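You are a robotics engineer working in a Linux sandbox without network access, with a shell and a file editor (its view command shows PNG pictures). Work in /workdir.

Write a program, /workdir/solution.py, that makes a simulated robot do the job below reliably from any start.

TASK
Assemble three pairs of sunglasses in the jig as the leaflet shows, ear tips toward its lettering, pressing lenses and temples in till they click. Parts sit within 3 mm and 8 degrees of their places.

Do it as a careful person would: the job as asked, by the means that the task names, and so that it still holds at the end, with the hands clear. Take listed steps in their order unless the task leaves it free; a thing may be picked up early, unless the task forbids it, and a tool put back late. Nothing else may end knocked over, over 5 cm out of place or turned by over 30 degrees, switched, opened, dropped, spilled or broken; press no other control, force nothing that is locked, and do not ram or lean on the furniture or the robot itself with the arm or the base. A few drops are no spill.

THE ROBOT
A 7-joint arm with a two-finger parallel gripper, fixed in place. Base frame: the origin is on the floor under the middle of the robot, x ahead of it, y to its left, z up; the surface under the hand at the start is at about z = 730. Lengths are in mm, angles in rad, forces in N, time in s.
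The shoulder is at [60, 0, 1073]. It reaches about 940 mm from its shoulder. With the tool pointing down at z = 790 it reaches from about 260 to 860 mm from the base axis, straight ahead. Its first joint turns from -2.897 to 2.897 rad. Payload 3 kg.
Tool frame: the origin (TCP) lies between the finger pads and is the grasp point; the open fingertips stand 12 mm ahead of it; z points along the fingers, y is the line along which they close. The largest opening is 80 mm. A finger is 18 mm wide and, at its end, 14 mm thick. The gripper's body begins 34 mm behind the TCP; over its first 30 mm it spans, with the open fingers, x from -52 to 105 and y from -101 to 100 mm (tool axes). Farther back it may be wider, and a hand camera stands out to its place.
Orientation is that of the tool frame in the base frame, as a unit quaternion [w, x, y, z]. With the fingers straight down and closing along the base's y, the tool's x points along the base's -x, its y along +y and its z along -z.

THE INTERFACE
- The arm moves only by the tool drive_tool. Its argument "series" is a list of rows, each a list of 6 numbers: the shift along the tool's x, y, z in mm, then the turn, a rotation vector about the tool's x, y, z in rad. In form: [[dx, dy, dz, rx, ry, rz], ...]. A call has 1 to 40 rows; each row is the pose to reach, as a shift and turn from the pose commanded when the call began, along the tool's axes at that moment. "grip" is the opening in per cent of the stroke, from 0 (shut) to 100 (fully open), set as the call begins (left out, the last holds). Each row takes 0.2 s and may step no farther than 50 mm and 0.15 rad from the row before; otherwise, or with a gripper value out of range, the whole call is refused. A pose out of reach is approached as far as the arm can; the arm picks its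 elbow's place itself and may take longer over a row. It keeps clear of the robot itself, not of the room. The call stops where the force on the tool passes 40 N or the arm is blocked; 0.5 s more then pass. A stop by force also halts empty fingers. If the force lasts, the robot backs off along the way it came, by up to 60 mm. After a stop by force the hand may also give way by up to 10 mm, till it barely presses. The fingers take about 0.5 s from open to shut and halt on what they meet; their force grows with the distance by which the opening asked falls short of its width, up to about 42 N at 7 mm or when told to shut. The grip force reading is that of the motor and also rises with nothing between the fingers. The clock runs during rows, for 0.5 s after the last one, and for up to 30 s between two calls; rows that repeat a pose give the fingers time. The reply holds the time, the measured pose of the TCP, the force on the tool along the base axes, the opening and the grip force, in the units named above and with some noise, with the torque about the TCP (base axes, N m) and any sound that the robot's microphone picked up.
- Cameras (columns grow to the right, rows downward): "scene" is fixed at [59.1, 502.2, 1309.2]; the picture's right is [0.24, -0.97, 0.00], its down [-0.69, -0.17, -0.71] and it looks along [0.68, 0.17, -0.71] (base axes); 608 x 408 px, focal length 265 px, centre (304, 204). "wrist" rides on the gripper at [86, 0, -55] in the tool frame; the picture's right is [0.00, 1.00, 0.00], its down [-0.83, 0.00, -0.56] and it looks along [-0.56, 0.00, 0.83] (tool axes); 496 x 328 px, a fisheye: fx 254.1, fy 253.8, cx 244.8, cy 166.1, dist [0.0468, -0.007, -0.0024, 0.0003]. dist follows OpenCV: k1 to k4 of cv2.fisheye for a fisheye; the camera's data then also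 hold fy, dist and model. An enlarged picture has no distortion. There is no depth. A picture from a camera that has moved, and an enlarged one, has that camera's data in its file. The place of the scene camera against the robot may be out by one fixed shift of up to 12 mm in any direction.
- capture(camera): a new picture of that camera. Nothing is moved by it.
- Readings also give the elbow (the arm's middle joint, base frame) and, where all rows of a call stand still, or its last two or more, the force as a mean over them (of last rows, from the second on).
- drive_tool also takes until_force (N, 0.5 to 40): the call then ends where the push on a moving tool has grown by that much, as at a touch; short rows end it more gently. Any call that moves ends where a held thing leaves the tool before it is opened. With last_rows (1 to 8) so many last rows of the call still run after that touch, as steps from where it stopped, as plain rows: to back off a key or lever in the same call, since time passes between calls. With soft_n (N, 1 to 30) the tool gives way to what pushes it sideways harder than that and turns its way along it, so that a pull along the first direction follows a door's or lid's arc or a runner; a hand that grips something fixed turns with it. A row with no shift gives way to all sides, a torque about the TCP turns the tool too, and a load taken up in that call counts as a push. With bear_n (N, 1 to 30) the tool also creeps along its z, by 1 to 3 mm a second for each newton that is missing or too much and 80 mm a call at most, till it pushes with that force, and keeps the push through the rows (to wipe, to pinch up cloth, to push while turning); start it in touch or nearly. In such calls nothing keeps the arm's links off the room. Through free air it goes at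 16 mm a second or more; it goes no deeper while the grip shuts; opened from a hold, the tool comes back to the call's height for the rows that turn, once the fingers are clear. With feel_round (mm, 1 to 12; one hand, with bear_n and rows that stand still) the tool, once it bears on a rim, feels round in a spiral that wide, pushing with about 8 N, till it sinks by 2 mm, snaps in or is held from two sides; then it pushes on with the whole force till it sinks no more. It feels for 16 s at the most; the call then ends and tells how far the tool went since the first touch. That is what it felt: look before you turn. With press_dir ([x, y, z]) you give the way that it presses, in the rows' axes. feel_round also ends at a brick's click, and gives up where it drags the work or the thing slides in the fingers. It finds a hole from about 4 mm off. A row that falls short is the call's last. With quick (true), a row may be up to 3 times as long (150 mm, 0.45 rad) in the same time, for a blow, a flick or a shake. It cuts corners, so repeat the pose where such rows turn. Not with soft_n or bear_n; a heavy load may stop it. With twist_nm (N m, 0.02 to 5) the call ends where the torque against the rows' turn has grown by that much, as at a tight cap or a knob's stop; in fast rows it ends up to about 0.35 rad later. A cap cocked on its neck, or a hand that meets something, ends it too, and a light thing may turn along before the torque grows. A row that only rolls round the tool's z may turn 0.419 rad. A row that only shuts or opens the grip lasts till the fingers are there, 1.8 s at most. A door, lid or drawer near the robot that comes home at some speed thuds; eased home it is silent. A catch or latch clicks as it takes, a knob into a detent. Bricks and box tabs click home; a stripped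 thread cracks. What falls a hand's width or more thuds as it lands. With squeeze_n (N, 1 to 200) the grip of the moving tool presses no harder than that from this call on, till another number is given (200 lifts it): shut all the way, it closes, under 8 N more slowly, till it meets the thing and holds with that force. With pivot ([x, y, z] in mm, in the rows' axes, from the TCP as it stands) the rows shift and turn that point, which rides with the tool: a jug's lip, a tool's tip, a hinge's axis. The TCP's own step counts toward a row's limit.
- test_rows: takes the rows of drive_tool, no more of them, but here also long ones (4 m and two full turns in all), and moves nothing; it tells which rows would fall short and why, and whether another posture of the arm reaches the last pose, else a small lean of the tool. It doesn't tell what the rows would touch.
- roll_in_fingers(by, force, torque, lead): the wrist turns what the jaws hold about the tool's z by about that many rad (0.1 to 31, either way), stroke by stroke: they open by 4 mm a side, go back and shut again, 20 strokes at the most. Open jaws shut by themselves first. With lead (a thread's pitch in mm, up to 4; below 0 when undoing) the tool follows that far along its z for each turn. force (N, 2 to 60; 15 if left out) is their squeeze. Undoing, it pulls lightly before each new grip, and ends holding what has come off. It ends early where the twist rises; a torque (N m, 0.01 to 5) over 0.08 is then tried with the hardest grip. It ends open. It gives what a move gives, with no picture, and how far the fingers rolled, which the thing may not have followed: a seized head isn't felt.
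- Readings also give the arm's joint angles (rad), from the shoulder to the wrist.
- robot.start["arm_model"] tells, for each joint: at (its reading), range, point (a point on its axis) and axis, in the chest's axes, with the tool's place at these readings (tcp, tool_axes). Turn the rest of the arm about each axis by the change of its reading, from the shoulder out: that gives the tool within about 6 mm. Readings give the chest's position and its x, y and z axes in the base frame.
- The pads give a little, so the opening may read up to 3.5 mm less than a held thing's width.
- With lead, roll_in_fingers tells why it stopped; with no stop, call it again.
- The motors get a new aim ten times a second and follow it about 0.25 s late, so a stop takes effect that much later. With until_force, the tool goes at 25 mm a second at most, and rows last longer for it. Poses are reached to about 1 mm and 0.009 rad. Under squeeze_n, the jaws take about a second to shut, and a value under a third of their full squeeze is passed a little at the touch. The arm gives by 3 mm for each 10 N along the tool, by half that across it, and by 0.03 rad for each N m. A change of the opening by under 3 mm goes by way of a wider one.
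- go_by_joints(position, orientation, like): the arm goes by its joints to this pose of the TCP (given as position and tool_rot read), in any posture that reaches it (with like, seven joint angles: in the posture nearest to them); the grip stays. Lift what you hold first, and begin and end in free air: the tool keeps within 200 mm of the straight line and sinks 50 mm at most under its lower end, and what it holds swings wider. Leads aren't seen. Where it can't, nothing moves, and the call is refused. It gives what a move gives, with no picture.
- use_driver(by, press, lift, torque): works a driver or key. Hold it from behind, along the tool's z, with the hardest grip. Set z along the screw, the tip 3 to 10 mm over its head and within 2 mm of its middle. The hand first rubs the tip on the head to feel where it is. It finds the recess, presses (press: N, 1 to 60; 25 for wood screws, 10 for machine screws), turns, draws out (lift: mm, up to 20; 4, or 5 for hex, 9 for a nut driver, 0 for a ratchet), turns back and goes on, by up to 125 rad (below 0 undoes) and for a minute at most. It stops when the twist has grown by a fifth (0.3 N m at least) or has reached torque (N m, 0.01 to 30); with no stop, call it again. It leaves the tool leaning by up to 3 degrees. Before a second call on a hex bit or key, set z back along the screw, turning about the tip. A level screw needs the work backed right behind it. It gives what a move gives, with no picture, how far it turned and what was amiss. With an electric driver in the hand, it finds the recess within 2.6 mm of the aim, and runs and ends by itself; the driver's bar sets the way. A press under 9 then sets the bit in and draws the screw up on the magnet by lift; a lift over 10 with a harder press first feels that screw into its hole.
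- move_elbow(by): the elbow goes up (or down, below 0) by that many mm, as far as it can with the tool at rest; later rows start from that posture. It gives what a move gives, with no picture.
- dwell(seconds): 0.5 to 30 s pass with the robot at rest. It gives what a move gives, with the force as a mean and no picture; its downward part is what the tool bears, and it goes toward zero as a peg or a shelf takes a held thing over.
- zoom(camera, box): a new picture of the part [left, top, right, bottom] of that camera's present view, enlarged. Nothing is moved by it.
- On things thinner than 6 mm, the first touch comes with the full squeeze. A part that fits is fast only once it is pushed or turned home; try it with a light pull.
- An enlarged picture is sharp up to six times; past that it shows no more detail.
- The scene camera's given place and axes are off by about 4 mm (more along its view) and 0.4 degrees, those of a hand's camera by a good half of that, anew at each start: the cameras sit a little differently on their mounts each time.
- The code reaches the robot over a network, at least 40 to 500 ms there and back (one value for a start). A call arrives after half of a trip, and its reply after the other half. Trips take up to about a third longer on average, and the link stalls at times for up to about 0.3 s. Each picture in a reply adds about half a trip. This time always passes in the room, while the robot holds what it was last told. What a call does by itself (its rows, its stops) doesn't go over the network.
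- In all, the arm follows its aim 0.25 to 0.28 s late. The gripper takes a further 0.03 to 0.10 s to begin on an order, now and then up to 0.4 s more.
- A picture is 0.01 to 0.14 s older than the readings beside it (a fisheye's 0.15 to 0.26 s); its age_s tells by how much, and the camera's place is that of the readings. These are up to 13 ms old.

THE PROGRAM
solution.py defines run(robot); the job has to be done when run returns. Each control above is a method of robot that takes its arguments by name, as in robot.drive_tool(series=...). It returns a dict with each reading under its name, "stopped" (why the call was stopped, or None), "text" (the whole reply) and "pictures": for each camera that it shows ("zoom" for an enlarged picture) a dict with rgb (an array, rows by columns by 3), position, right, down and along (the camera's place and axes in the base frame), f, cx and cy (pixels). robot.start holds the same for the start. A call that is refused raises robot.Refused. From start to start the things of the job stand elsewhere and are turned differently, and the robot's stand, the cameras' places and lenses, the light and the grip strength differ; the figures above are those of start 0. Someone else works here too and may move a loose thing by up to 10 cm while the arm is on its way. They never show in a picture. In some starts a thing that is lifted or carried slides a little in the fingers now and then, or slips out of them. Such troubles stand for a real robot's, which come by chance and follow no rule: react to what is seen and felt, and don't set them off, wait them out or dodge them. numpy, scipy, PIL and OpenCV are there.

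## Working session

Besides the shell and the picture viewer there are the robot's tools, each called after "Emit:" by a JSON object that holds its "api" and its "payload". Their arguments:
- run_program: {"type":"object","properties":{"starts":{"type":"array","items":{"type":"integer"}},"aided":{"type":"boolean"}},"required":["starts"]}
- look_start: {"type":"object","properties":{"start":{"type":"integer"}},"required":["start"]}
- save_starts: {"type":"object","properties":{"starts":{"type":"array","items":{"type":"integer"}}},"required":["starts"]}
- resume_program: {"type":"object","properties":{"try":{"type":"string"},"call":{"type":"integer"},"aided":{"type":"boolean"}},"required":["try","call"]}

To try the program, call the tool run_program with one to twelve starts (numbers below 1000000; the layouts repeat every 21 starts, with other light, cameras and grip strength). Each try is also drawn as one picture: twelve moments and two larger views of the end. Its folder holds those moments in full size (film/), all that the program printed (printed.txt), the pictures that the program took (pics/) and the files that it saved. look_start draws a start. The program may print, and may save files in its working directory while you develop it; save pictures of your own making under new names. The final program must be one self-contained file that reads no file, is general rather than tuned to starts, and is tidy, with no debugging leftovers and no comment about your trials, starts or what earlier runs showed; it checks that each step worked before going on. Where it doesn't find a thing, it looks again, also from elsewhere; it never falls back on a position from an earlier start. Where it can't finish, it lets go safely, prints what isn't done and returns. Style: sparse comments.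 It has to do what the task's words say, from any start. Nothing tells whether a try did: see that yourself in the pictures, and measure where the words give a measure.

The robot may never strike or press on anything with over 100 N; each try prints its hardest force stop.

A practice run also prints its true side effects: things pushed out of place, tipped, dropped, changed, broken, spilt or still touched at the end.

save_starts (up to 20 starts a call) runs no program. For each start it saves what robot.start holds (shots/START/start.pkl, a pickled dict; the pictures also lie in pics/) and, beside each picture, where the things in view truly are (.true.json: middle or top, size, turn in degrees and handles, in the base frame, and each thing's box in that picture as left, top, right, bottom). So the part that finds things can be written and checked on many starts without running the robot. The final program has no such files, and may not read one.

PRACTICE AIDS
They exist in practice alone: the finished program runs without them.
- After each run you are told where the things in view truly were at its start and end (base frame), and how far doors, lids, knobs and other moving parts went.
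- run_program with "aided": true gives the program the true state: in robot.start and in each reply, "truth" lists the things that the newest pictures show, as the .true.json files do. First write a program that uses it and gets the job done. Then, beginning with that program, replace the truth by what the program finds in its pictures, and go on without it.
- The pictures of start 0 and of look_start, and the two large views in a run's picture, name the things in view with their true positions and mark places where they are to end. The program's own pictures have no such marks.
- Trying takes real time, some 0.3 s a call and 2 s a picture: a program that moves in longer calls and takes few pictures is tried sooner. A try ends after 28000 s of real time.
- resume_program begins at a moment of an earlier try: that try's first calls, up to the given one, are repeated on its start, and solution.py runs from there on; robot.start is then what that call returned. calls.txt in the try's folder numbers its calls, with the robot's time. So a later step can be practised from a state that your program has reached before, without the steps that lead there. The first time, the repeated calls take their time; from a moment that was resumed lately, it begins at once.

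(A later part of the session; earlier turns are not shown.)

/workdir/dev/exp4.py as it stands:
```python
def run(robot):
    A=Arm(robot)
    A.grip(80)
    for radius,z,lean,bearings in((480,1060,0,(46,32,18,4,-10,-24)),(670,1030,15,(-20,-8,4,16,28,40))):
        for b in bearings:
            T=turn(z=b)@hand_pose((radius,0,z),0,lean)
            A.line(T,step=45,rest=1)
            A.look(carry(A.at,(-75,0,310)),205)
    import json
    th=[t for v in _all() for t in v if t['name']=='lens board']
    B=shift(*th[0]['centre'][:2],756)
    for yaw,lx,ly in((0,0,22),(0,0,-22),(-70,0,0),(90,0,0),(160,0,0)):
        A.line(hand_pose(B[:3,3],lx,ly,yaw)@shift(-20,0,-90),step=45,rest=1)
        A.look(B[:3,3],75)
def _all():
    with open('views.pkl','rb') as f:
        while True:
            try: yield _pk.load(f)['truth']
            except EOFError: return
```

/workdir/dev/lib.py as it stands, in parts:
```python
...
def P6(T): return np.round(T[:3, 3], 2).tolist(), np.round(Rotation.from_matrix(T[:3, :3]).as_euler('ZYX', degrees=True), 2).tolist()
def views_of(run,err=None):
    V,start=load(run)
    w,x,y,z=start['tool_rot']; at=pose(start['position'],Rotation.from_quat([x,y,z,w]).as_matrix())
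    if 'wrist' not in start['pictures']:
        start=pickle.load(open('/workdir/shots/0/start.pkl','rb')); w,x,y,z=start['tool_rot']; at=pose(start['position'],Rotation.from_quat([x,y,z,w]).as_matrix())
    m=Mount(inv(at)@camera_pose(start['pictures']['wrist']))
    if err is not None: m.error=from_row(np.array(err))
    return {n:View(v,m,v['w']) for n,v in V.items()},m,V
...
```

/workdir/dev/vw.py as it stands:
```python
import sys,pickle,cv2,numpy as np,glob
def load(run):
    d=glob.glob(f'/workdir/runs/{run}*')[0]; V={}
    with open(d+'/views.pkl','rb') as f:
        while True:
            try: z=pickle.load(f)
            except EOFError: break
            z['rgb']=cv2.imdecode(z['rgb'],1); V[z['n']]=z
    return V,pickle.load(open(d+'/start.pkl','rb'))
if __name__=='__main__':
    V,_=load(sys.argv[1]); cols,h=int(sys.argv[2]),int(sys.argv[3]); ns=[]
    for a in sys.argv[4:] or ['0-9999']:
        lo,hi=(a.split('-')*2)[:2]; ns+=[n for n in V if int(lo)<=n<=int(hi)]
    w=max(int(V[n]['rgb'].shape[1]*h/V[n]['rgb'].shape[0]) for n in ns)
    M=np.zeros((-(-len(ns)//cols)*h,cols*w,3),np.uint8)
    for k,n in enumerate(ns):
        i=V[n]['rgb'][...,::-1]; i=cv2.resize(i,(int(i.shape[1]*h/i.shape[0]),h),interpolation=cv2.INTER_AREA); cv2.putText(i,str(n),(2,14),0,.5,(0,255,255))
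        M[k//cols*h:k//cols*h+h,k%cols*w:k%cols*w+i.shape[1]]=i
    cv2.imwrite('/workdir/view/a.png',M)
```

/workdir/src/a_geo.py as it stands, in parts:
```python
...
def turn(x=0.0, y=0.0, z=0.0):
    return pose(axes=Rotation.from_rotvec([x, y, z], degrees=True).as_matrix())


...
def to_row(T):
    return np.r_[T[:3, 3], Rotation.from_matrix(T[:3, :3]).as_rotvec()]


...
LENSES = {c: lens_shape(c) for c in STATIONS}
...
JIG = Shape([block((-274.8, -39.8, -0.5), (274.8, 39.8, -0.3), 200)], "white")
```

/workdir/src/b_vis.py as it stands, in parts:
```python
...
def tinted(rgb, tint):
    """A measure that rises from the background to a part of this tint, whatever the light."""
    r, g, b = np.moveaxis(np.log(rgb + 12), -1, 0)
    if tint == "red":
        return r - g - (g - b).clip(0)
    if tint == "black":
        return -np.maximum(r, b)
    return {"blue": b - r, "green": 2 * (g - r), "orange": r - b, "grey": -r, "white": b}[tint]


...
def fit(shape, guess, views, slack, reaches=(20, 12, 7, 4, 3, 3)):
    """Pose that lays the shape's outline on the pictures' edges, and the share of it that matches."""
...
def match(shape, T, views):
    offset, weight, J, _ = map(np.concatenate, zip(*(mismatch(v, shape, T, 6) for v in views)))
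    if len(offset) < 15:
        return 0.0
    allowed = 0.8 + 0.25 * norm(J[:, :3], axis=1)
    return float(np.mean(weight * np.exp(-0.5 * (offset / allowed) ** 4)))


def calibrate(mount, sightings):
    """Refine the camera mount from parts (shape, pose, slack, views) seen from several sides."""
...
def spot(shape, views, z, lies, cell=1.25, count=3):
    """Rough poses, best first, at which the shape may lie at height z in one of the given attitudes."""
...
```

Emit:
{"api": "run_program", "payload": {"starts": [0,2,3,5,7,8,9,11,14,16,17,19], "aided": true}}

```text
start 0: the program ran to its end; ended at 44 s after 36 calls; force stops 0; side effects: none; picture: runs/012_start0/film.png
truly, at the start (base frame, mm): black frame front middle [680.0, 454.0, 748.0], turned 130.0 degrees; red frame front middle [701.0, 49.0, 750.0], turned 162.0 degrees; blue frame front middle [453.0, 415.0, 736.0], turned -48.0 degrees; square sun lens middle [573.0, 346.0, 754.0], turned -89.0 degrees; square sun lens middle [575.0, 106.0, 754.0], turned -89.0 degrees; round sun lens middle [572.0, 426.0, 754.0], turned -89.0 degrees; round sun lens middle [574.0, 186.0, 754.0], turned -89.0 degrees; oval sun lens middle [574.0, 266.0, 754.0], turned -89.0 degrees; oval sun lens middle [576.0, 26.0, 754.0], turned -89.0 degrees; black temple middle [823.0, 255.0, 804.0], turned -90.0 degrees; black temple middle [823.0, 75.0, 804.0], turned -90.0 degrees; red temple middle [823.0, 375.0, 804.0], turned -90.0 degrees; red temple middle [823.0, 135.0, 804.0], turned -90.0 degrees; blue temple middle [823.0, 315.0, 804.0], turned -90.0 degrees; blue temple middle [823.0, 195.0, 804.0], turned -90.0 degrees; lens board middle [574.0, 226.0, 741.0], turned -89.0 degrees
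truly, at the end (base frame, mm): black frame front middle [680.0, 454.0, 748.0], turned 130.0 degrees; red frame front middle [701.0, 49.0, 750.0], turned 162.0 degrees; blue frame front middle [453.0, 415.0, 736.0], turned -48.0 degrees; square sun lens middle [573.0, 346.0, 754.0], turned -89.0 degrees; square sun lens middle [575.0, 106.0, 754.0], turned -89.0 degrees; round sun lens middle [572.0, 426.0, 754.0], turned -89.0 degrees; round sun lens middle [574.0, 186.0, 754.0], turned -89.0 degrees; oval sun lens middle [574.0, 266.0, 754.0], turned -89.0 degrees; oval sun lens middle [576.0, 26.0, 754.0], turned -89.0 degrees; black temple middle [823.0, 255.0, 804.0], turned -90.0 degrees; red temple middle [823.0, 375.0, 804.0], turned -90.0 degrees; blue temple middle [823.0, 315.0, 804.0], turned -90.0 degrees; lens board middle [574.0, 226.0, 741.0], turned -89.0 degrees; beech batten middle [755.0, 225.0, 737.0], turned -90.0 degrees; temple holder middle [835.0, 225.0, 748.0], turned -90.0 degrees; green bottle middle [580.0, -120.0, 768.0], turned -95.0 degrees

start 2: the program ran to its end; ended at 48 s after 36 calls; force stops 0; side effects: none; picture: runs/012_start2/film.png
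truly, at the start (base frame, mm): black frame front middle [715.0, 279.0, 750.0], turned 138.0 degrees; red frame front middle [729.0, 67.0, 750.0], turned 104.0 degrees; blue frame front middle [675.0, 473.0, 750.0], turned -26.0 degrees; square sun lens middle [516.0, 423.0, 754.0], turned -87.0 degrees; square sun lens middle [529.0, 184.0, 754.0], turned -87.0 degrees; round sun lens middle [512.0, 503.0, 754.0], turned -87.0 degrees; round sun lens middle [524.0, 263.0, 754.0], turned -87.0 degrees; oval sun lens middle [520.0, 343.0, 754.0], turned -87.0 degrees; oval sun lens middle [533.0, 104.0, 754.0], turned -87.0 degrees; black temple middle [823.0, 305.0, 804.0], turned -90.0 degrees; black temple middle [823.0, 125.0, 804.0], turned -90.0 degrees; red temple middle [823.0, 425.0, 804.0], turned -90.0 degrees; red temple middle [823.0, 185.0, 804.0], turned -90.0 degrees; blue temple middle [823.0, 365.0, 804.0], turned -90.0 degrees; blue temple middle [823.0, 245.0, 804.0], turned -90.0 degrees; green bottle middle [580.0, -70.0, 768.0], turned -95.0 degrees
truly, at the end (base frame, mm): black frame front middle [715.0, 279.0, 750.0], turned 138.0 degrees; blue frame front middle [675.0, 473.0, 750.0], turned -26.0 degrees; square sun lens middle [516.0, 423.0, 754.0], turned -87.0 degrees; square sun lens middle [529.0, 184.0, 754.0], turned -87.0 degrees; round sun lens middle [512.0, 503.0, 754.0], turned -87.0 degrees; round sun lens middle [524.0, 263.0, 754.0], turned -87.0 degrees; oval sun lens middle [520.0, 343.0, 754.0], turned -87.0 degrees; oval sun lens middle [533.0, 104.0, 754.0], turned -87.0 degrees; black temple middle [823.0, 305.0, 804.0], turned -90.0 degrees; red temple middle [823.0, 425.0, 804.0], turned -90.0 degrees; blue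 temple middle [823.0, 365.0, 804.0], turned -90.0 degrees; lens board middle [522.0, 303.0, 741.0], turned -87.0 degrees; beech batten middle [749.0, 296.0, 737.0], turned -90.0 degrees; temple holder middle [835.0, 275.0, 748.0], turned -90.0 degrees; green bottle middle [580.0, -70.0, 768.0], turned -95.0 degrees; mirror sign middle [467.0, 733.0, 784.0], turned 0.0 degrees

start 3: the program ran to its end; ended at 41 s after 36 calls; force stops 0; side effects: none; picture: runs/012_start3/film.png
truly, at the start (base frame, mm): black frame front middle [662.0, 138.0, 748.0], turned -69.0 degrees; red frame front middle [665.0, -34.0, 748.0], turned 107.0 degrees; blue frame front middle [755.0, 443.0, 745.0], turned 57.0 degrees; square sun lens middle [531.0, 291.0, 754.0], turned -102.0 degrees; square sun lens middle [479.0, 56.0, 754.0], turned -102.0 degrees; round sun lens middle [548.0, 369.0, 754.0], turned -102.0 degrees; round sun lens middle [496.0, 134.0, 754.0], turned -102.0 degrees; oval sun lens middle [514.0, 212.0, 754.0], turned -102.0 degrees; oval sun lens middle [462.0, -22.0, 754.0], turned -102.0 degrees; black temple middle [817.0, 172.0, 804.0], turned -92.0 degrees; black temple middle [810.0, -8.0, 804.0], turned -92.0 degrees; red temple middle [822.0, 292.0, 804.0], turned -92.0 degrees; red temple middle [812.0, 52.0, 804.0], turned -92.0 degrees; blue temple middle [819.0, 232.0, 804.0], turned -92.0 degrees; blue temple middle [815.0, 112.0, 804.0], turned -92.0 degrees; lens board middle [505.0, 173.0, 741.0], turned -102.0 degrees
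truly, at the end (base frame, mm): black frame front middle [662.0, 138.0, 748.0], turned -69.0 degrees; red frame front middle [665.0, -34.0, 748.0], turned 107.0 degrees; blue frame front middle [755.0, 443.0, 745.0], turned 57.0 degrees; square sun lens middle [531.0, 291.0, 754.0], turned -102.0 degrees; square sun lens middle [479.0, 56.0, 754.0], turned -102.0 degrees; round sun lens middle [548.0, 369.0, 754.0], turned -102.0 degrees; round sun lens middle [496.0, 134.0, 754.0], turned -102.0 degrees; oval sun lens middle [514.0, 212.0, 754.0], turned -102.0 degrees; oval sun lens middle [462.0, -22.0, 754.0], turned -102.0 degrees; black temple middle [810.0, -8.0, 804.0], turned -92.0 degrees; lens board middle [505.0, 173.0, 741.0], turned -102.0 degrees; beech batten middle [755.0, 175.0, 737.0], turned -90.0 degrees; temple holder middle [828.0, 142.0, 748.0], turned -92.0 degrees; green bottle middle [580.0, -170.0, 768.0], turned -95.0 degrees; purple bottle middle [680.0, -165.0, 768.0], turned -74.0 degrees; pink bottle middle [620.0, -230.0, 768.0], turned -81.0 degrees

start 5: the program ran to its end; ended at 43 s after 36 calls; force stops 0; side effects: none; picture: runs/012_start5/film.png
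truly, at the start (base frame, mm): black frame front middle [725.0, 178.0, 745.0], turned 96.0 degrees; red frame front middle [787.0, -82.0, 749.0], turned 5.0 degrees; blue frame front middle [756.0, 344.0, 750.0], turned -88.0 degrees; square sun lens middle [524.0, 265.0, 754.0], turned -96.0 degrees; square sun lens middle [501.0, 27.0, 754.0], turned -96.0 degrees; round sun lens middle [532.0, 345.0, 754.0], turned -96.0 degrees; round sun lens middle [509.0, 106.0, 754.0], turned -96.0 degrees; oval sun lens middle [517.0, 186.0, 754.0], turned -96.0 degrees; oval sun lens middle [493.0, -53.0, 754.0], turned -96.0 degrees; black temple middle [823.0, 205.0, 804.0], turned -90.0 degrees; black temple middle [823.0, 25.0, 804.0], turned -90.0 degrees; red temple middle [823.0, 325.0, 804.0], turned -90.0 degrees; red temple middle [823.0, 85.0, 804.0], turned -90.0 degrees; blue temple middle [823.0, 265.0, 804.0], turned -90.0 degrees; blue temple middle [823.0, 145.0, 804.0], turned -90.0 degrees; forked post middle [312.0, 642.0, 804.0], turned -90.0 degrees
truly, at the end (base frame, mm): black frame front middle [725.0, 178.0, 745.0], turned 96.0 degrees; red frame front middle [787.0, -82.0, 749.0], turned 5.0 degrees; blue frame front middle [756.0, 344.0, 750.0], turned -88.0 degrees; square sun lens middle [524.0, 265.0, 754.0], turned -96.0 degrees; square sun lens middle [501.0, 27.0, 754.0], turned -96.0 degrees; round sun lens middle [532.0, 345.0, 754.0], turned -96.0 degrees; round sun lens middle [509.0, 106.0, 754.0], turned -96.0 degrees; oval sun lens middle [517.0, 186.0, 754.0], turned -96.0 degrees; oval sun lens middle [493.0, -53.0, 754.0], turned -96.0 degrees; black temple middle [823.0, 205.0, 804.0], turned -90.0 degrees; black temple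 middle [823.0, 25.0, 804.0], turned -90.0 degrees; red temple middle [823.0, 325.0, 804.0], turned -90.0 degrees; red temple middle [823.0, 85.0, 804.0], turned -90.0 degrees; blue temple middle [823.0, 265.0, 804.0], turned -90.0 degrees; blue temple middle [823.0, 145.0, 804.0], turned -90.0 degrees; lens board middle [513.0, 146.0, 741.0], turned -96.0 degrees

start 7: the program ran to its end; ended at 45 s after 36 calls; force stops 0; side effects: none; picture: runs/012_start7/film.png
truly, at the start (base frame, mm): black frame front middle [748.0, 79.0, 750.0], turned -103.0 degrees; red frame front middle [661.0, -145.0, 748.0], turned -121.0 degrees; blue frame front middle [743.0, 287.0, 748.0], turned -111.0 degrees; square sun lens middle [513.0, 209.0, 754.0], turned -87.0 degrees; square sun lens middle [528.0, -30.0, 754.0], turned -87.0 degrees; round sun lens middle [508.0, 289.0, 754.0], turned -87.0 degrees; round sun lens middle [523.0, 49.0, 754.0], turned -87.0 degrees; oval sun lens middle [518.0, 129.0, 754.0], turned -87.0 degrees; oval sun lens middle [533.0, -110.0, 754.0], turned -87.0 degrees; black temple middle [826.0, 52.0, 804.0], turned -89.0 degrees; black temple middle [829.0, -128.0, 804.0], turned -89.0 degrees; red temple middle [824.0, 172.0, 804.0], turned -89.0 degrees; red temple middle [828.0, -68.0, 804.0], turned -89.0 degrees; blue temple middle [825.0, 112.0, 804.0], turned -89.0 degrees; blue temple middle [827.0, -8.0, 804.0], turned -89.0 degrees; lens board middle [521.0, 89.0, 741.0], turned -87.0 degrees
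truly, at the end (base frame, mm): black frame front middle [748.0, 79.0, 750.0], turned -103.0 degrees; red frame front middle [661.0, -145.0, 748.0], turned -121.0 degrees; blue frame front middle [743.0, 287.0, 748.0], turned -111.0 degrees; square sun lens middle [513.0, 209.0, 754.0], turned -87.0 degrees; square sun lens middle [528.0, -30.0, 754.0], turned -87.0 degrees; round sun lens middle [508.0, 289.0, 754.0], turned -87.0 degrees; round sun lens middle [523.0, 49.0, 754.0], turned -87.0 degrees; oval sun lens middle [518.0, 129.0, 754.0], turned -87.0 degrees; oval sun lens middle [533.0, -110.0, 754.0], turned -87.0 degrees; black temple middle [826.0, 52.0, 804.0], turned -89.0 degrees; black temple middle [829.0, -128.0, 804.0], turned -89.0 degrees; red temple middle [824.0, 172.0, 804.0], turned -89.0 degrees; red temple middle [828.0, -68.0, 804.0], turned -89.0 degrees; blue temple middle [825.0, 112.0, 804.0], turned -89.0 degrees; blue temple middle [827.0, -8.0, 804.0], turned -89.0 degrees; lens board middle [521.0, 89.0, 741.0], turned -87.0 degrees

start 8: the program ran to its end; ended at 43 s after 36 calls; force stops 0; side effects: none; picture: runs/012_start8/film.png
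truly, at the start (base frame, mm): black frame front middle [713.0, 192.0, 750.0], turned 106.0 degrees; red frame front middle [799.0, 11.0, 745.0], turned 14.0 degrees; blue frame front middle [716.0, 494.0, 751.0], turned 79.0 degrees; square sun lens middle [500.0, 405.0, 754.0], turned -80.0 degrees; square sun lens middle [542.0, 169.0, 754.0], turned -80.0 degrees; round sun lens middle [486.0, 484.0, 754.0], turned -80.0 degrees; round sun lens middle [528.0, 248.0, 754.0], turned -80.0 degrees; oval sun lens middle [514.0, 326.0, 754.0], turned -80.0 degrees; oval sun lens middle [556.0, 90.0, 754.0], turned -80.0 degrees; black temple middle [810.0, 321.0, 804.0], turned -91.0 degrees; black temple middle [808.0, 141.0, 804.0], turned -91.0 degrees; red temple middle [812.0, 441.0, 804.0], turned -91.0 degrees; red temple middle [809.0, 201.0, 804.0], turned -91.0 degrees; blue temple middle [811.0, 381.0, 804.0], turned -91.0 degrees; blue temple middle [810.0, 261.0, 804.0], turned -91.0 degrees; green bottle middle [580.0, -70.0, 768.0], turned -95.0 degrees
truly, at the end (base frame, mm): black frame front middle [713.0, 192.0, 750.0], turned 106.0 degrees; blue frame front middle [716.0, 494.0, 751.0], turned 79.0 degrees; square sun lens middle [500.0, 405.0, 754.0], turned -80.0 degrees; square sun lens middle [542.0, 169.0, 754.0], turned -80.0 degrees; round sun lens middle [486.0, 484.0, 754.0], turned -80.0 degrees; round sun lens middle [528.0, 248.0, 754.0], turned -80.0 degrees; oval sun lens middle [514.0, 326.0, 754.0], turned -80.0 degrees; oval sun lens middle [556.0, 90.0, 754.0], turned -80.0 degrees; black temple middle [810.0, 321.0, 804.0], turned -91.0 degrees; red temple middle [812.0, 441.0, 804.0], turned -91.0 degrees; red temple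 middle [809.0, 201.0, 804.0], turned -91.0 degrees; blue temple middle [811.0, 381.0, 804.0], turned -91.0 degrees; blue temple middle [810.0, 261.0, 804.0], turned -91.0 degrees; lens board middle [521.0, 287.0, 741.0], turned -80.0 degrees; beech batten middle [742.0, 273.0, 737.0], turned -87.0 degrees; temple holder middle [822.0, 291.0, 748.0], turned -91.0 degrees

start 9: the program ran to its end; ended at 40 s after 36 calls; force stops 0; side effects: none; picture: runs/012_start9/film.png
truly, at the start (base frame, mm): black frame front middle [639.0, 57.0, 748.0], turned -107.0 degrees; red frame front middle [783.0, -168.0, 746.0], turned -60.0 degrees; blue frame front middle [657.0, 395.0, 748.0], turned -64.0 degrees; square sun lens middle [520.0, 278.0, 754.0], turned -93.0 degrees; square sun lens middle [507.0, 39.0, 754.0], turned -93.0 degrees; round sun lens middle [525.0, 358.0, 754.0], turned -93.0 degrees; round sun lens middle [511.0, 119.0, 754.0], turned -93.0 degrees; oval sun lens middle [516.0, 198.0, 754.0], turned -93.0 degrees; oval sun lens middle [502.0, -41.0, 754.0], turned -93.0 degrees; black temple middle [823.0, 155.0, 804.0], turned -90.0 degrees; black temple middle [823.0, -25.0, 804.0], turned -90.0 degrees; red temple middle [823.0, 275.0, 804.0], turned -90.0 degrees; red temple middle [823.0, 35.0, 804.0], turned -90.0 degrees; blue temple middle [823.0, 215.0, 804.0], turned -90.0 degrees; blue temple middle [823.0, 95.0, 804.0], turned -90.0 degrees; green bottle middle [580.0, -220.0, 768.0], turned -95.0 degrees
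truly, at the end (base frame, mm): black frame front middle [639.0, 57.0, 748.0], turned -107.0 degrees; red frame front middle [783.0, -168.0, 746.0], turned -60.0 degrees; blue frame front middle [657.0, 395.0, 748.0], turned -64.0 degrees; square sun lens middle [520.0, 278.0, 754.0], turned -93.0 degrees; square sun lens middle [507.0, 39.0, 754.0], turned -93.0 degrees; round sun lens middle [525.0, 358.0, 754.0], turned -93.0 degrees; round sun lens middle [511.0, 119.0, 754.0], turned -93.0 degrees; oval sun lens middle [516.0, 198.0, 754.0], turned -93.0 degrees; oval sun lens middle [502.0, -41.0, 754.0], turned -93.0 degrees; black temple middle [823.0, 155.0, 804.0], turned -90.0 degrees; black temple middle [823.0, -25.0, 804.0], turned -90.0 degrees; red temple middle [823.0, 275.0, 804.0], turned -90.0 degrees; red temple middle [823.0, 35.0, 804.0], turned -90.0 degrees; blue temple middle [823.0, 215.0, 804.0], turned -90.0 degrees; blue temple middle [823.0, 95.0, 804.0], turned -90.0 degrees; lens board middle [514.0, 158.0, 741.0], turned -93.0 degrees

start 11: the program ran to its end; ended at 42 s after 36 calls; force stops 0; side effects: none; picture: runs/012_start11/film.png
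truly, at the start (base frame, mm): black frame front middle [644.0, 376.0, 748.0], turned 109.0 degrees; red frame front middle [760.0, -74.0, 749.0], turned 103.0 degrees; blue frame front middle [752.0, 306.0, 750.0], turned 93.0 degrees; square sun lens middle [529.0, 313.0, 754.0], turned -87.0 degrees; square sun lens middle [540.0, 74.0, 754.0], turned -87.0 degrees; round sun lens middle [525.0, 393.0, 754.0], turned -87.0 degrees; round sun lens middle [537.0, 153.0, 754.0], turned -87.0 degrees; oval sun lens middle [533.0, 233.0, 754.0], turned -87.0 degrees; oval sun lens middle [544.0, -6.0, 754.0], turned -87.0 degrees; black temple middle [828.0, 212.0, 804.0], turned -90.0 degrees; black temple middle [830.0, 32.0, 804.0], turned -90.0 degrees; red temple middle [827.0, 332.0, 804.0], turned -90.0 degrees; red temple middle [829.0, 92.0, 804.0], turned -90.0 degrees; blue temple middle [828.0, 272.0, 804.0], turned -90.0 degrees; blue temple middle [829.0, 152.0, 804.0], turned -90.0 degrees; green bottle middle [580.0, -170.0, 768.0], turned -95.0 degrees
truly, at the end (base frame, mm): black frame front middle [644.0, 376.0, 748.0], turned 109.0 degrees; blue frame front middle [752.0, 306.0, 750.0], turned 93.0 degrees; square sun lens middle [529.0, 313.0, 754.0], turned -87.0 degrees; square sun lens middle [540.0, 74.0, 754.0], turned -87.0 degrees; round sun lens middle [525.0, 393.0, 754.0], turned -87.0 degrees; round sun lens middle [537.0, 153.0, 754.0], turned -87.0 degrees; oval sun lens middle [533.0, 233.0, 754.0], turned -87.0 degrees; oval sun lens middle [544.0, -6.0, 754.0], turned -87.0 degrees; black temple middle [828.0, 212.0, 804.0], turned -90.0 degrees; black temple middle [830.0, 32.0, 804.0], turned -90.0 degrees; red temple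 middle [827.0, 332.0, 804.0], turned -90.0 degrees; red temple middle [829.0, 92.0, 804.0], turned -90.0 degrees; blue temple middle [828.0, 272.0, 804.0], turned -90.0 degrees; blue temple middle [829.0, 152.0, 804.0], turned -90.0 degrees; lens board middle [535.0, 193.0, 741.0], turned -87.0 degrees; beech batten middle [746.0, 185.0, 737.0], turned -86.0 degrees

start 14: the program ran to its end; ended at 37 s after 36 calls; force stops 0; side effects: none; picture: runs/012_start14/film.png
truly, at the start (base frame, mm): black frame front middle [671.0, 108.0, 749.0], turned 171.0 degrees; red frame front middle [769.0, -137.0, 746.0], turned -175.0 degrees; blue frame front middle [675.0, 325.0, 748.0], turned 57.0 degrees; square sun lens middle [543.0, 225.0, 754.0], turned -90.0 degrees; square sun lens middle [543.0, -15.0, 754.0], turned -90.0 degrees; round sun lens middle [544.0, 305.0, 754.0], turned -90.0 degrees; round sun lens middle [543.0, 65.0, 754.0], turned -90.0 degrees; oval sun lens middle [543.0, 145.0, 754.0], turned -90.0 degrees; oval sun lens middle [543.0, -95.0, 754.0], turned -90.0 degrees; black temple middle [806.0, 122.0, 804.0], turned -90.0 degrees; black temple middle [805.0, -58.0, 804.0], turned -90.0 degrees; red temple middle [807.0, 242.0, 804.0], turned -90.0 degrees; red temple middle [805.0, 2.0, 804.0], turned -90.0 degrees; blue temple middle [806.0, 182.0, 804.0], turned -90.0 degrees; blue temple middle [806.0, 62.0, 804.0], turned -90.0 degrees; lens board middle [543.0, 105.0, 741.0], turned -90.0 degrees
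truly, at the end (base frame, mm): black frame front middle [671.0, 108.0, 749.0], turned 171.0 degrees; red frame front middle [769.0, -137.0, 746.0], turned -175.0 degrees; blue frame front middle [675.0, 325.0, 748.0], turned 57.0 degrees; square sun lens middle [543.0, 225.0, 754.0], turned -90.0 degrees; square sun lens middle [543.0, -15.0, 754.0], turned -90.0 degrees; round sun lens middle [544.0, 305.0, 754.0], turned -90.0 degrees; round sun lens middle [543.0, 65.0, 754.0], turned -90.0 degrees; oval sun lens middle [543.0, 145.0, 754.0], turned -90.0 degrees; oval sun lens middle [543.0, -95.0, 754.0], turned -90.0 degrees; black temple middle [806.0, 122.0, 804.0], turned -90.0 degrees; black temple middle [805.0, -58.0, 804.0], turned -90.0 degrees; red temple middle [807.0, 242.0, 804.0], turned -90.0 degrees; red temple middle [805.0, 2.0, 804.0], turned -90.0 degrees; blue temple middle [806.0, 182.0, 804.0], turned -90.0 degrees; blue temple middle [806.0, 62.0, 804.0], turned -90.0 degrees; lens board middle [543.0, 105.0, 741.0], turned -90.0 degrees

start 16: the program ran to its end; ended at 49 s after 36 calls; force stops 0; side effects: none; picture: runs/012_start16/film.png
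truly, at the start (base frame, mm): black frame front middle [763.0, 218.0, 750.0], turned -91.0 degrees; red frame front middle [721.0, -7.0, 750.0], turned -33.0 degrees; blue frame front middle [700.0, 444.0, 747.0], turned 76.0 degrees; square sun lens middle [515.0, 317.0, 754.0], turned -93.0 degrees; square sun lens middle [502.0, 77.0, 754.0], turned -93.0 degrees; round sun lens middle [519.0, 396.0, 754.0], turned -93.0 degrees; round sun lens middle [506.0, 157.0, 754.0], turned -93.0 degrees; oval sun lens middle [511.0, 237.0, 754.0], turned -93.0 degrees; oval sun lens middle [498.0, -3.0, 754.0], turned -93.0 degrees; black temple middle [823.0, 255.0, 804.0], turned -90.0 degrees; red temple middle [823.0, 375.0, 804.0], turned -90.0 degrees; red temple middle [823.0, 135.0, 804.0], turned -90.0 degrees; blue temple middle [823.0, 315.0, 804.0], turned -90.0 degrees; blue temple middle [823.0, 195.0, 804.0], turned -90.0 degrees; lens board middle [508.0, 197.0, 741.0], turned -93.0 degrees; forked post middle [312.0, 692.0, 804.0], turned -90.0 degrees
truly, at the end (base frame, mm): black frame front middle [763.0, 218.0, 750.0], turned -91.0 degrees; red frame front middle [721.0, -7.0, 750.0], turned -33.0 degrees; blue frame front middle [700.0, 444.0, 747.0], turned 76.0 degrees; square sun lens middle [515.0, 317.0, 754.0], turned -93.0 degrees; square sun lens middle [502.0, 77.0, 754.0], turned -93.0 degrees; round sun lens middle [519.0, 396.0, 754.0], turned -93.0 degrees; round sun lens middle [506.0, 157.0, 754.0], turned -93.0 degrees; oval sun lens middle [511.0, 237.0, 754.0], turned -93.0 degrees; oval sun lens middle [498.0, -3.0, 754.0], turned -93.0 degrees; lens board middle [508.0, 197.0, 741.0], turned -93.0 degrees; beech batten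 middle [763.0, 218.0, 737.0], turned -91.0 degrees; green bottle middle [580.0, -120.0, 768.0], turned -95.0 degrees; temple holder middle [835.0, 225.0, 748.0], turned -90.0 degrees; purple bottle middle [680.0, -115.0, 768.0], turned -74.0 degrees; pink bottle middle [620.0, -180.0, 768.0], turned -81.0 degrees

start 17: the program ran to its end; ended at 48 s after 36 calls; force stops 0; side effects: none; picture: runs/012_start17/film.png
truly, at the start (base frame, mm): black frame front middle [676.0, 211.0, 750.0], turned -5.0 degrees; red frame front middle [710.0, -9.0, 750.0], turned 131.0 degrees; blue frame front middle [699.0, 462.0, 747.0], turned -96.0 degrees; square sun lens middle [523.0, 404.0, 754.0], turned -91.0 degrees; square sun lens middle [518.0, 164.0, 754.0], turned -91.0 degrees; round sun lens middle [524.0, 484.0, 754.0], turned -91.0 degrees; round sun lens middle [520.0, 244.0, 754.0], turned -91.0 degrees; oval sun lens middle [521.0, 324.0, 754.0], turned -91.0 degrees; oval sun lens middle [517.0, 84.0, 754.0], turned -91.0 degrees; black temple middle [819.0, 276.0, 804.0], turned -92.0 degrees; black temple middle [812.0, 96.0, 804.0], turned -92.0 degrees; red temple middle [823.0, 396.0, 804.0], turned -92.0 degrees; red temple middle [814.0, 156.0, 804.0], turned -92.0 degrees; blue temple middle [821.0, 336.0, 804.0], turned -92.0 degrees; blue temple middle [817.0, 216.0, 804.0], turned -92.0 degrees; lens board middle [520.0, 284.0, 741.0], turned -91.0 degrees
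truly, at the end (base frame, mm): black frame front middle [676.0, 211.0, 750.0], turned -5.0 degrees; red frame front middle [710.0, -9.0, 750.0], turned 131.0 degrees; blue frame front middle [699.0, 462.0, 747.0], turned -96.0 degrees; square sun lens middle [523.0, 404.0, 754.0], turned -91.0 degrees; square sun lens middle [518.0, 164.0, 754.0], turned -91.0 degrees; round sun lens middle [524.0, 484.0, 754.0], turned -91.0 degrees; round sun lens middle [520.0, 244.0, 754.0], turned -91.0 degrees; oval sun lens middle [521.0, 324.0, 754.0], turned -91.0 degrees; oval sun lens middle [517.0, 84.0, 754.0], turned -91.0 degrees; black temple middle [819.0, 276.0, 804.0], turned -92.0 degrees; black temple middle [812.0, 96.0, 804.0], turned -92.0 degrees; red temple middle [814.0, 156.0, 804.0], turned -92.0 degrees; blue temple middle [817.0, 216.0, 804.0], turned -92.0 degrees; lens board middle [520.0, 284.0, 741.0], turned -91.0 degrees; beech batten middle [755.0, 225.0, 737.0], turned -90.0 degrees; temple holder middle [830.0, 246.0, 748.0], turned -92.0 degrees

start 19: the program ran to its end; ended at 43 s after 36 calls; force stops 0; side effects: none; picture: runs/012_start19/film.png
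truly, at the start (base frame, mm): black frame front middle [751.0, 209.0, 750.0], turned -90.0 degrees; red frame front middle [620.0, 136.0, 748.0], turned -90.0 degrees; blue frame front middle [745.0, 469.0, 748.0], turned -168.0 degrees; square sun lens middle [536.0, 412.0, 754.0], turned -97.0 degrees; square sun lens middle [507.0, 173.0, 754.0], turned -97.0 degrees; round sun lens middle [546.0, 491.0, 754.0], turned -97.0 degrees; round sun lens middle [517.0, 253.0, 754.0], turned -97.0 degrees; oval sun lens middle [526.0, 332.0, 754.0], turned -97.0 degrees; oval sun lens middle [497.0, 94.0, 754.0], turned -97.0 degrees; black temple middle [816.0, 249.0, 804.0], turned -88.0 degrees; black temple middle [822.0, 70.0, 804.0], turned -88.0 degrees; red temple middle [811.0, 369.0, 804.0], turned -88.0 degrees; red temple middle [820.0, 130.0, 804.0], turned -88.0 degrees; blue temple middle [813.0, 309.0, 804.0], turned -88.0 degrees; blue temple middle [818.0, 190.0, 804.0], turned -88.0 degrees; green bottle middle [580.0, -120.0, 768.0], turned -95.0 degrees
truly, at the end (base frame, mm): red frame front middle [620.0, 136.0, 748.0], turned -90.0 degrees; blue frame front middle [745.0, 469.0, 748.0], turned -168.0 degrees; square sun lens middle [536.0, 412.0, 754.0], turned -97.0 degrees; square sun lens middle [507.0, 173.0, 754.0], turned -97.0 degrees; round sun lens middle [546.0, 491.0, 754.0], turned -97.0 degrees; round sun lens middle [517.0, 253.0, 754.0], turned -97.0 degrees; oval sun lens middle [526.0, 332.0, 754.0], turned -97.0 degrees; oval sun lens middle [497.0, 94.0, 754.0], turned -97.0 degrees; black temple middle [816.0, 249.0, 804.0], turned -88.0 degrees; red temple middle [811.0, 369.0, 804.0], turned -88.0 degrees; blue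 temple middle [813.0, 309.0, 804.0], turned -88.0 degrees; blue temple middle [818.0, 190.0, 804.0], turned -88.0 degrees; lens board middle [522.0, 292.0, 741.0], turned -97.0 degrees; beech batten middle [751.0, 209.0, 737.0], turned -90.0 degrees; temple holder middle [829.0, 220.0, 748.0], turned -88.0 degrees; mirror sign middle [467.0, 683.0, 784.0], turned 0.0 degrees
```

```bash
cd /workdir; python dev/vw.py 012_start9 6 300; grep -h "short\|REFUSED" runs/012*/trace.txt | cut -c1-200 | head
```

```text
(no output)
```

View /workdir/view/a.png

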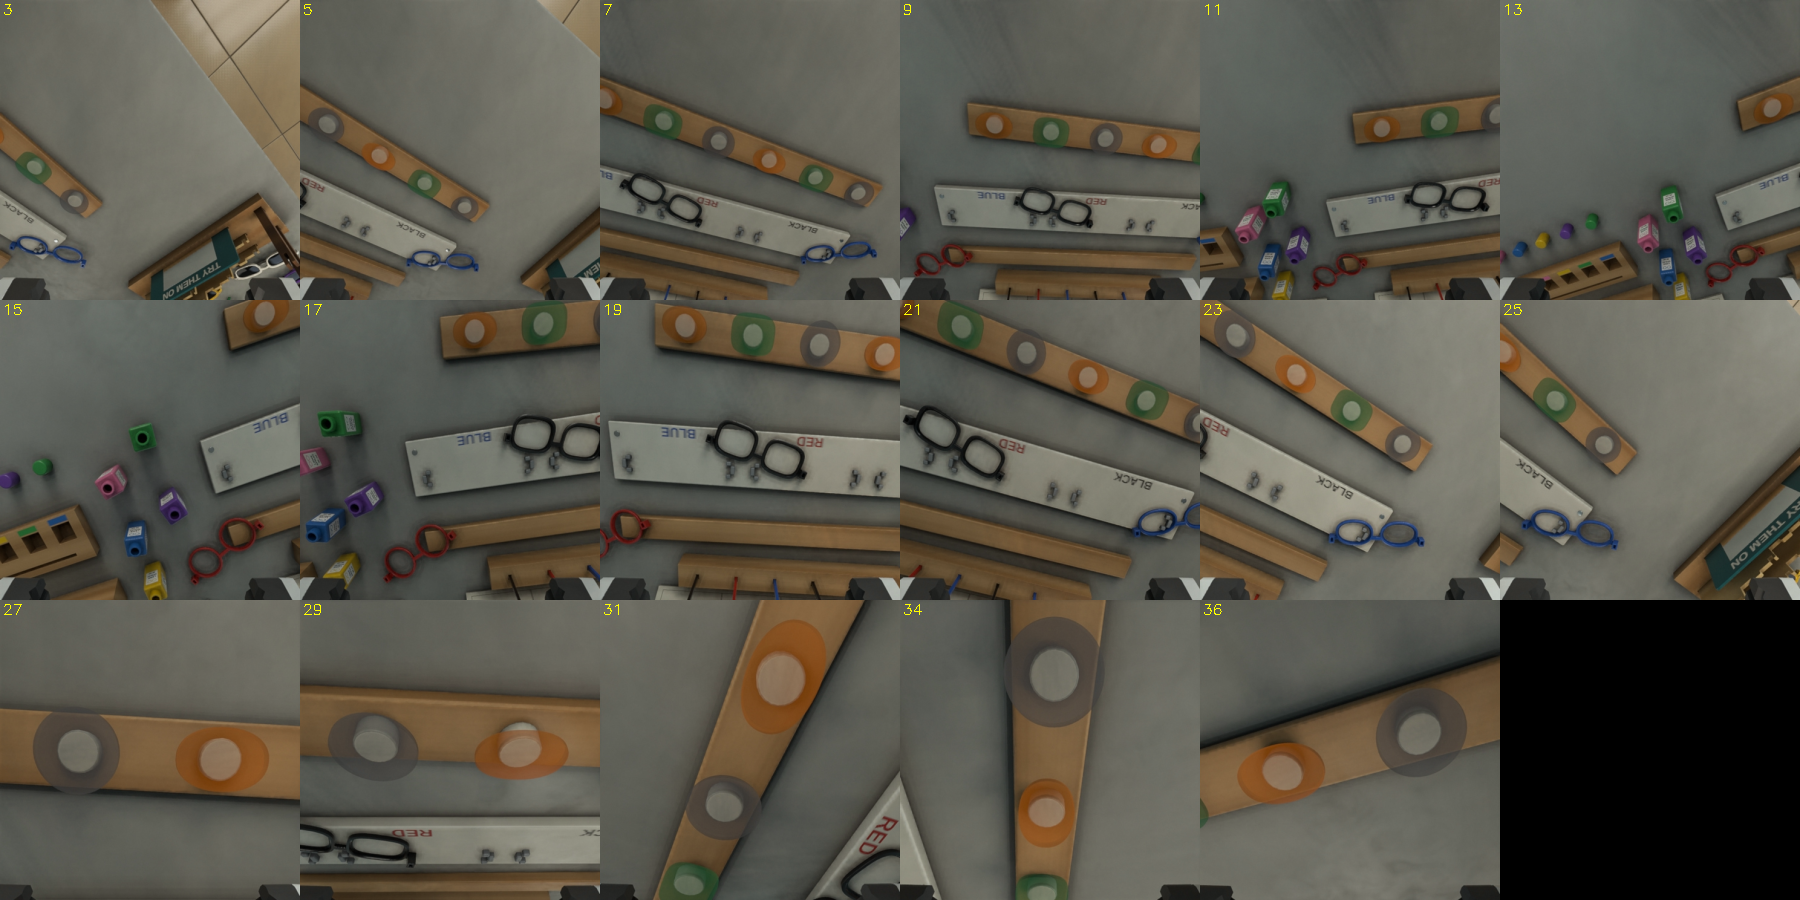

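```bash
cd /workdir && cat >> dev/lib.py <<'EOF'
S12=(0,2,3,5,7,8,9,11,14,16,17,19)
def truths(raw):
    d={}
    for v in raw.values():
        for t in v['truth'] or []: d[(t['name'],tuple(t['centre']))]=t
    return list(d.values())
import time
EOF
cat > dev/t2.py <<'EOF'
exec(open('/workdir/dev/lib.py').read())
for st in S12:
    V,m,raw=views_of(f'012_start{st}/'[:-1]+'/../012_start%d'%st if 0 else f'012_start{st}'); tr=truths(raw); vs=list(V.values()); sv,cv=vs[:12],vs[12:]
    t=time.time()
    c=spot(JIG,sv,742,[turn(z=a) for a in np.arange(-110,-70,1.)],cell=3,count=2)
    J,s=fit(JIG,c[0][1],sv,(10,10,.1,.01,.01,3),(12,7,4,3))
    print(st,'jig',[round(float(a),3) for a,_ in c],P6(J),round(s,2),round(time.time()-t,1))
    for col,nm in(('black','square'),('red','round'),('blue','oval')):
        t=time.time()
        c=spot(LENSES[col],sv,754,[turn(z=a) for a in range(-180,0,10)],count=4)
        T=[np.array(x['centre']) for x in tr if nm in x['name']]
        print('   ',nm,[(round(float(a),3),int(min(norm(P[:2,3]-q[:2]) for q in T))) for a,P in c],round(time.time()-t,1),end='')
    print()
EOF
python dev/t2.py
```

```text
0 jig [0.666, 0.605] ([652.08, 226.35, 742.5], [-89.92, -0.0, 0.0]) 0.87 0.6
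    square [(0.672, 1), (0.666, 1), (0.551, 402), (0.366, 543)] 1.0    round [(0.513, 1), (0.498, 78), (0.496, 213), (0.476, 76)] 1.0    oval [(0.714, 1), (0.672, 1), (0.408, 431), (0.394, 516)] 1.0
2 jig [0.637, 0.566] ([653.25, 276.51, 742.33], [-89.88, 0.0, -0.0]) 0.52 0.5
    square [(0.748, 1), (0.689, 1), (0.365, 252), (0.319, 343)] 1.0    round [(0.525, 2), (0.495, 76), (0.466, 78), (0.465, 1)] 0.9    oval [(0.693, 1), (0.692, 2), (0.394, 388), (0.393, 631)] 1.0
3 jig [0.643, 0.581] ([652.51, 176.55, 742.43], [-90.0, -0.0, 0.0]) 0.88 0.6
    square [(0.785, 2), (0.699, 1), (0.561, 390), (0.471, 432)] 1.0    round [(0.477, 1), (0.442, 78), (0.434, 78), (0.395, 324)] 0.9    oval [(0.771, 2), (0.727, 2), (0.445, 513), (0.414, 420)] 1.0
5 jig [0.706, 0.619] ([654.78, 177.09, 742.51], [-90.03, -0.0, 0.0]) 0.64 0.5
    square [(0.692, 2), (0.641, 1), (0.541, 414), (0.442, 234)] 0.9    round [(0.448, 1), (0.408, 75), (0.385, 81), (0.376, 588)] 0.9    oval [(0.732, 1), (0.709, 1), (0.457, 544), (0.398, 480)] 1.0
7 jig [0.661, 0.574] ([652.66, 26.8, 742.33], [-89.88, -0.0, -0.0]) 0.93 0.6
    square [(0.723, 2), (0.689, 1), (0.578, 478), (0.466, 218)] 1.1    round [(0.569, 2), (0.567, 1), (0.483, 75), (0.471, 75)] 0.9    oval [(0.744, 1), (0.728, 2), (0.464, 231), (0.414, 354)] 1.0
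8 jig [0.683, 0.597] ([657.62, 277.08, 742.48], [-89.99, -0.0, 0.0]) 0.72 0.5
    square [(0.642, 3), (0.633, 6), (0.348, 271), (0.33, 244)] 0.9    round [(0.569, 5), (0.561, 7), (0.516, 73), (0.475, 75)] 1.2    oval [(0.719, 4), (0.67, 5), (0.512, 235), (0.432, 182)] 1.3
9 jig [0.613, 0.553] ([649.36, 125.22, 742.37], [-89.92, -0.0, 0.0]) 0.62 0.7
    square [(0.734, 4), (0.693, 3), (0.488, 378), (0.464, 348)] 1.3    round [(0.432, 84), (0.425, 83), (0.414, 3), (0.39, 4)] 1.2    oval [(0.728, 4), (0.707, 5), (0.451, 438), (0.436, 488)] 1.2
11 jig [0.63, 0.571] ([655.25, 176.75, 742.36], [-89.74, 0.0, -0.0]) 0.72 0.7
    square [(0.697, 2), (0.681, 3), (0.535, 368), (0.518, 410)] 1.3    round [(0.594, 4), (0.555, 3), (0.492, 74), (0.463, 78)] 1.2    oval [(0.729, 2), (0.682, 3), (0.458, 499), (0.415, 404)] 1.3
14 jig [0.562, 0.508] ([650.76, 122.96, 742.29], [-89.88, -0.0, 0.0]) 0.38 0.7
    square [(0.714, 2), (0.667, 2), (0.526, 430), (0.426, 398)] 1.3    round [(0.502, 2), (0.496, 81), (0.482, 2), (0.455, 82)] 1.2    oval [(0.689, 2), (0.679, 2), (0.442, 380), (0.431, 536)] 1.2
16 jig [0.652, 0.573] ([651.9, 223.38, 742.37], [-90.07, 0.0, 0.0]) 0.74 0.5
    square [(0.749, 2), (0.702, 2), (0.571, 400), (0.475, 416)] 0.9    round [(0.539, 2), (0.502, 2), (0.446, 79), (0.438, 79)] 0.9    oval [(0.804, 1), (0.705, 2), (0.461, 250), (0.448, 244)] 1.0
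17 jig [0.569, 0.508] ([649.48, 224.23, 742.29], [-89.82, 0.0, 0.0]) 0.51 0.5
    square [(0.786, 3), (0.715, 2), (0.62, 318), (0.36, 580)] 1.0    round [(0.494, 81), (0.457, 249), (0.451, 2), (0.412, 82)] 0.9    oval [(0.76, 3), (0.722, 3), (0.419, 392), (0.404, 352)] 1.0
19 jig [0.666, 0.581] ([650.59, 225.16, 742.37], [-89.88, -0.0, 0.0]) 0.75 0.7
    square [(0.727, 3), (0.722, 1), (0.555, 325), (0.47, 341)] 1.3    round [(0.447, 84), (0.444, 77), (0.429, 2), (0.378, 261)] 1.2    oval [(0.722, 3), (0.702, 2), (0.502, 259), (0.487, 234)] 1.3
```

```bash
cd /workdir && sed -i 's/"grey": -r,/"grey": b - 2 * g,/' src/b_vis.py && cat > dev/t2.py <<'EOF'
exec(open('/workdir/dev/lib.py').read())
ERR={}
for st in S12:
    V,m,raw=views_of(f'012_start{st}'); tr=truths(raw); vs=list(V.values()); sv,cv=vs[:12],vs[12:]
    c=spot(JIG,sv,742,[turn(z=a) for a in np.arange(-110,-70,1.)],cell=3,count=2)
    J,s=fit(JIG,c[0][1],sv,(10,10,.1,.01,.01,3),(12,7,4,3)); J[2,3]=742
    S=[(JIG,J,(10,10,3,.01,.01,3),vs)]
    for col,nm in(('black','square'),('red','round'),('blue','oval')):
        c=spot(LENSES[col],sv,754,[turn(z=a) for a in range(-180,0,10)] if col!='red' else [turn(z=-90)],count=3)
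        T=[np.array(x['centre']) for x in tr if nm in x['name']]
        if col=='red': print(st,nm,[(round(float(a),3),int(min(norm(P[:2,3]-q[:2]) for q in T))) for a,P in c],end='')
        S+=[(LENSES[col],P,(10,10,3,.01,.01,10),vs) for a,P in c[:2]]
    t=time.time()
    Ps=calibrate(m,S); ERR[st]=to_row(m.error)
    print(np.round(to_row(m.error)*[1,1,1,1e3,1e3,1e3],2),round(time.time()-t,1)); print('   ',P6(Ps[0])[0],P6(Ps[0])[1][0],np.round([P[2,3] for P in Ps[1:]],1),np.round([match(s[0],P,vs) for s,P in zip(S,Ps)],2))
pickle.dump(ERR,open('dev/err.pkl','wb'))
EOF
python dev/t2.py
```

```text
0 round [(0.56, 1), (0.506, 1), (0.37, 669)][-1.09  1.14  3.49  2.26 -1.14  1.9 ] 1.5
    [653.35, 224.78, 741.37] -89.95 [752.  751.7 751.9 752.2 751.9 752.1] [0.91 0.91 0.92 0.86 0.86 0.91 0.96]
2 round [(0.585, 2), (0.522, 1), (0.411, 271)][-1.3   0.07 -4.31 -0.66  2.14 -4.73] 0.9
    [654.12, 275.45, 742.03] -90.05 [752.4 752.  752.2 752.  752.3 752.2] [0.89 0.96 0.98 0.92 0.86 0.9  0.98]
3 round [(0.545, 1), (0.458, 1), (0.382, 500)][-0.27  1.39  2.44  0.55 -1.05 -2.7 ] 1.3
    [653.98, 175.69, 742.43] -89.97 [752.7 752.6 752.8 752.7 754.2 752.6] [0.9  0.94 0.97 0.93 0.83 0.83 0.93]
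5 round [(0.504, 1), (0.42, 2), (0.39, 581)][-0.12 -0.62  4.86  3.1  -4.03 -0.45] 1.4
    [653.41, 175.04, 741.88] -89.97 [751.9 752.4 752.5 752.  752.4 752.3] [0.85 0.96 0.98 0.94 0.89 0.94 0.96]
7 round [(0.624, 2), (0.62, 1), (0.527, 406)][-0.57  0.96  0.72  1.14 -1.79 -0.63] 1.4
    [653.69, 25.94, 741.11] -89.96 [751.7 751.6 751.8 752.  751.9 751.7] [0.96 0.99 0.99 0.97 0.95 0.96 0.98]
8 round [(0.609, 5), (0.601, 7), (0.362, 697)][ 0.21 -2.46  1.11  4.88 -1.58 -1.63] 1.3
    [653.4, 276.24, 741.64] -89.96 [752.3 752.1 752.3 752.9 752.  752.3] [0.91 0.97 0.96 0.94 0.92 0.93 0.94]
9 round [(0.473, 3), (0.461, 4), (0.387, 367)][ 1.5   1.92  3.71 -1.44 -2.28  0.53] 1.4
    [652.97, 125.62, 739.93] -89.92 [750.7 750.7 751.4 750.7 750.6 750.6] [0.67 0.8  0.87 0.8  0.73 0.83 0.9 ]
11 round [(0.636, 4), (0.598, 3), (0.378, 334)][-0.99 -0.96 -1.2   3.36 -2.22 -1.25] 1.4
    [654.28, 176.21, 731.67] -89.93 [751.9 751.6 751.4 752.  751.8 752. ] [0.54 0.97 0.97 0.94 0.92 0.91 0.95]
14 round [(0.546, 2), (0.529, 2), (0.373, 439)][ 1.19  0.54 -4.27 -3.79  1.06 -0.1 ] 1.1
    [653.84, 125.3, 731.08] -89.92 [751.3 750.9 751.3 751.3 750.6 751.3] [0.53 0.83 0.9  0.82 0.79 0.85 0.92]
16 round [(0.614, 2), (0.577, 2), (0.397, 658)][ 0.35 -0.71  0.97 -4.82  2.81  0.41] 1.4
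    [653.3, 224.73, 741.47] -90.05 [751.6 751.9 751.6 751.7 752.3 751.6] [0.82 0.98 0.96 0.91 0.91 0.96 0.95]
17 round [(0.519, 2), (0.38, 732), (0.374, 694)][ 0.01  3.88 -2.59  0.36  1.78 -2.35] 1.2
    [654.06, 226.04, 732.21] -89.87 [752.  752.4 752.6 752.6 752.5 752. ] [0.53 0.96 0.94 0.83 0.19 0.97 0.91]
19 round [(0.508, 2), (0.412, 3), (0.377, 705)][ 0.96  1.47  1.76 -0.68 -2.84  2.06] 1.2
    [653.11, 224.88, 741.51] -89.95 [752.1 752.  752.6 752.2 751.9 752.2] [0.8  0.93 0.92 0.84 0.78 0.95 0.96]
```

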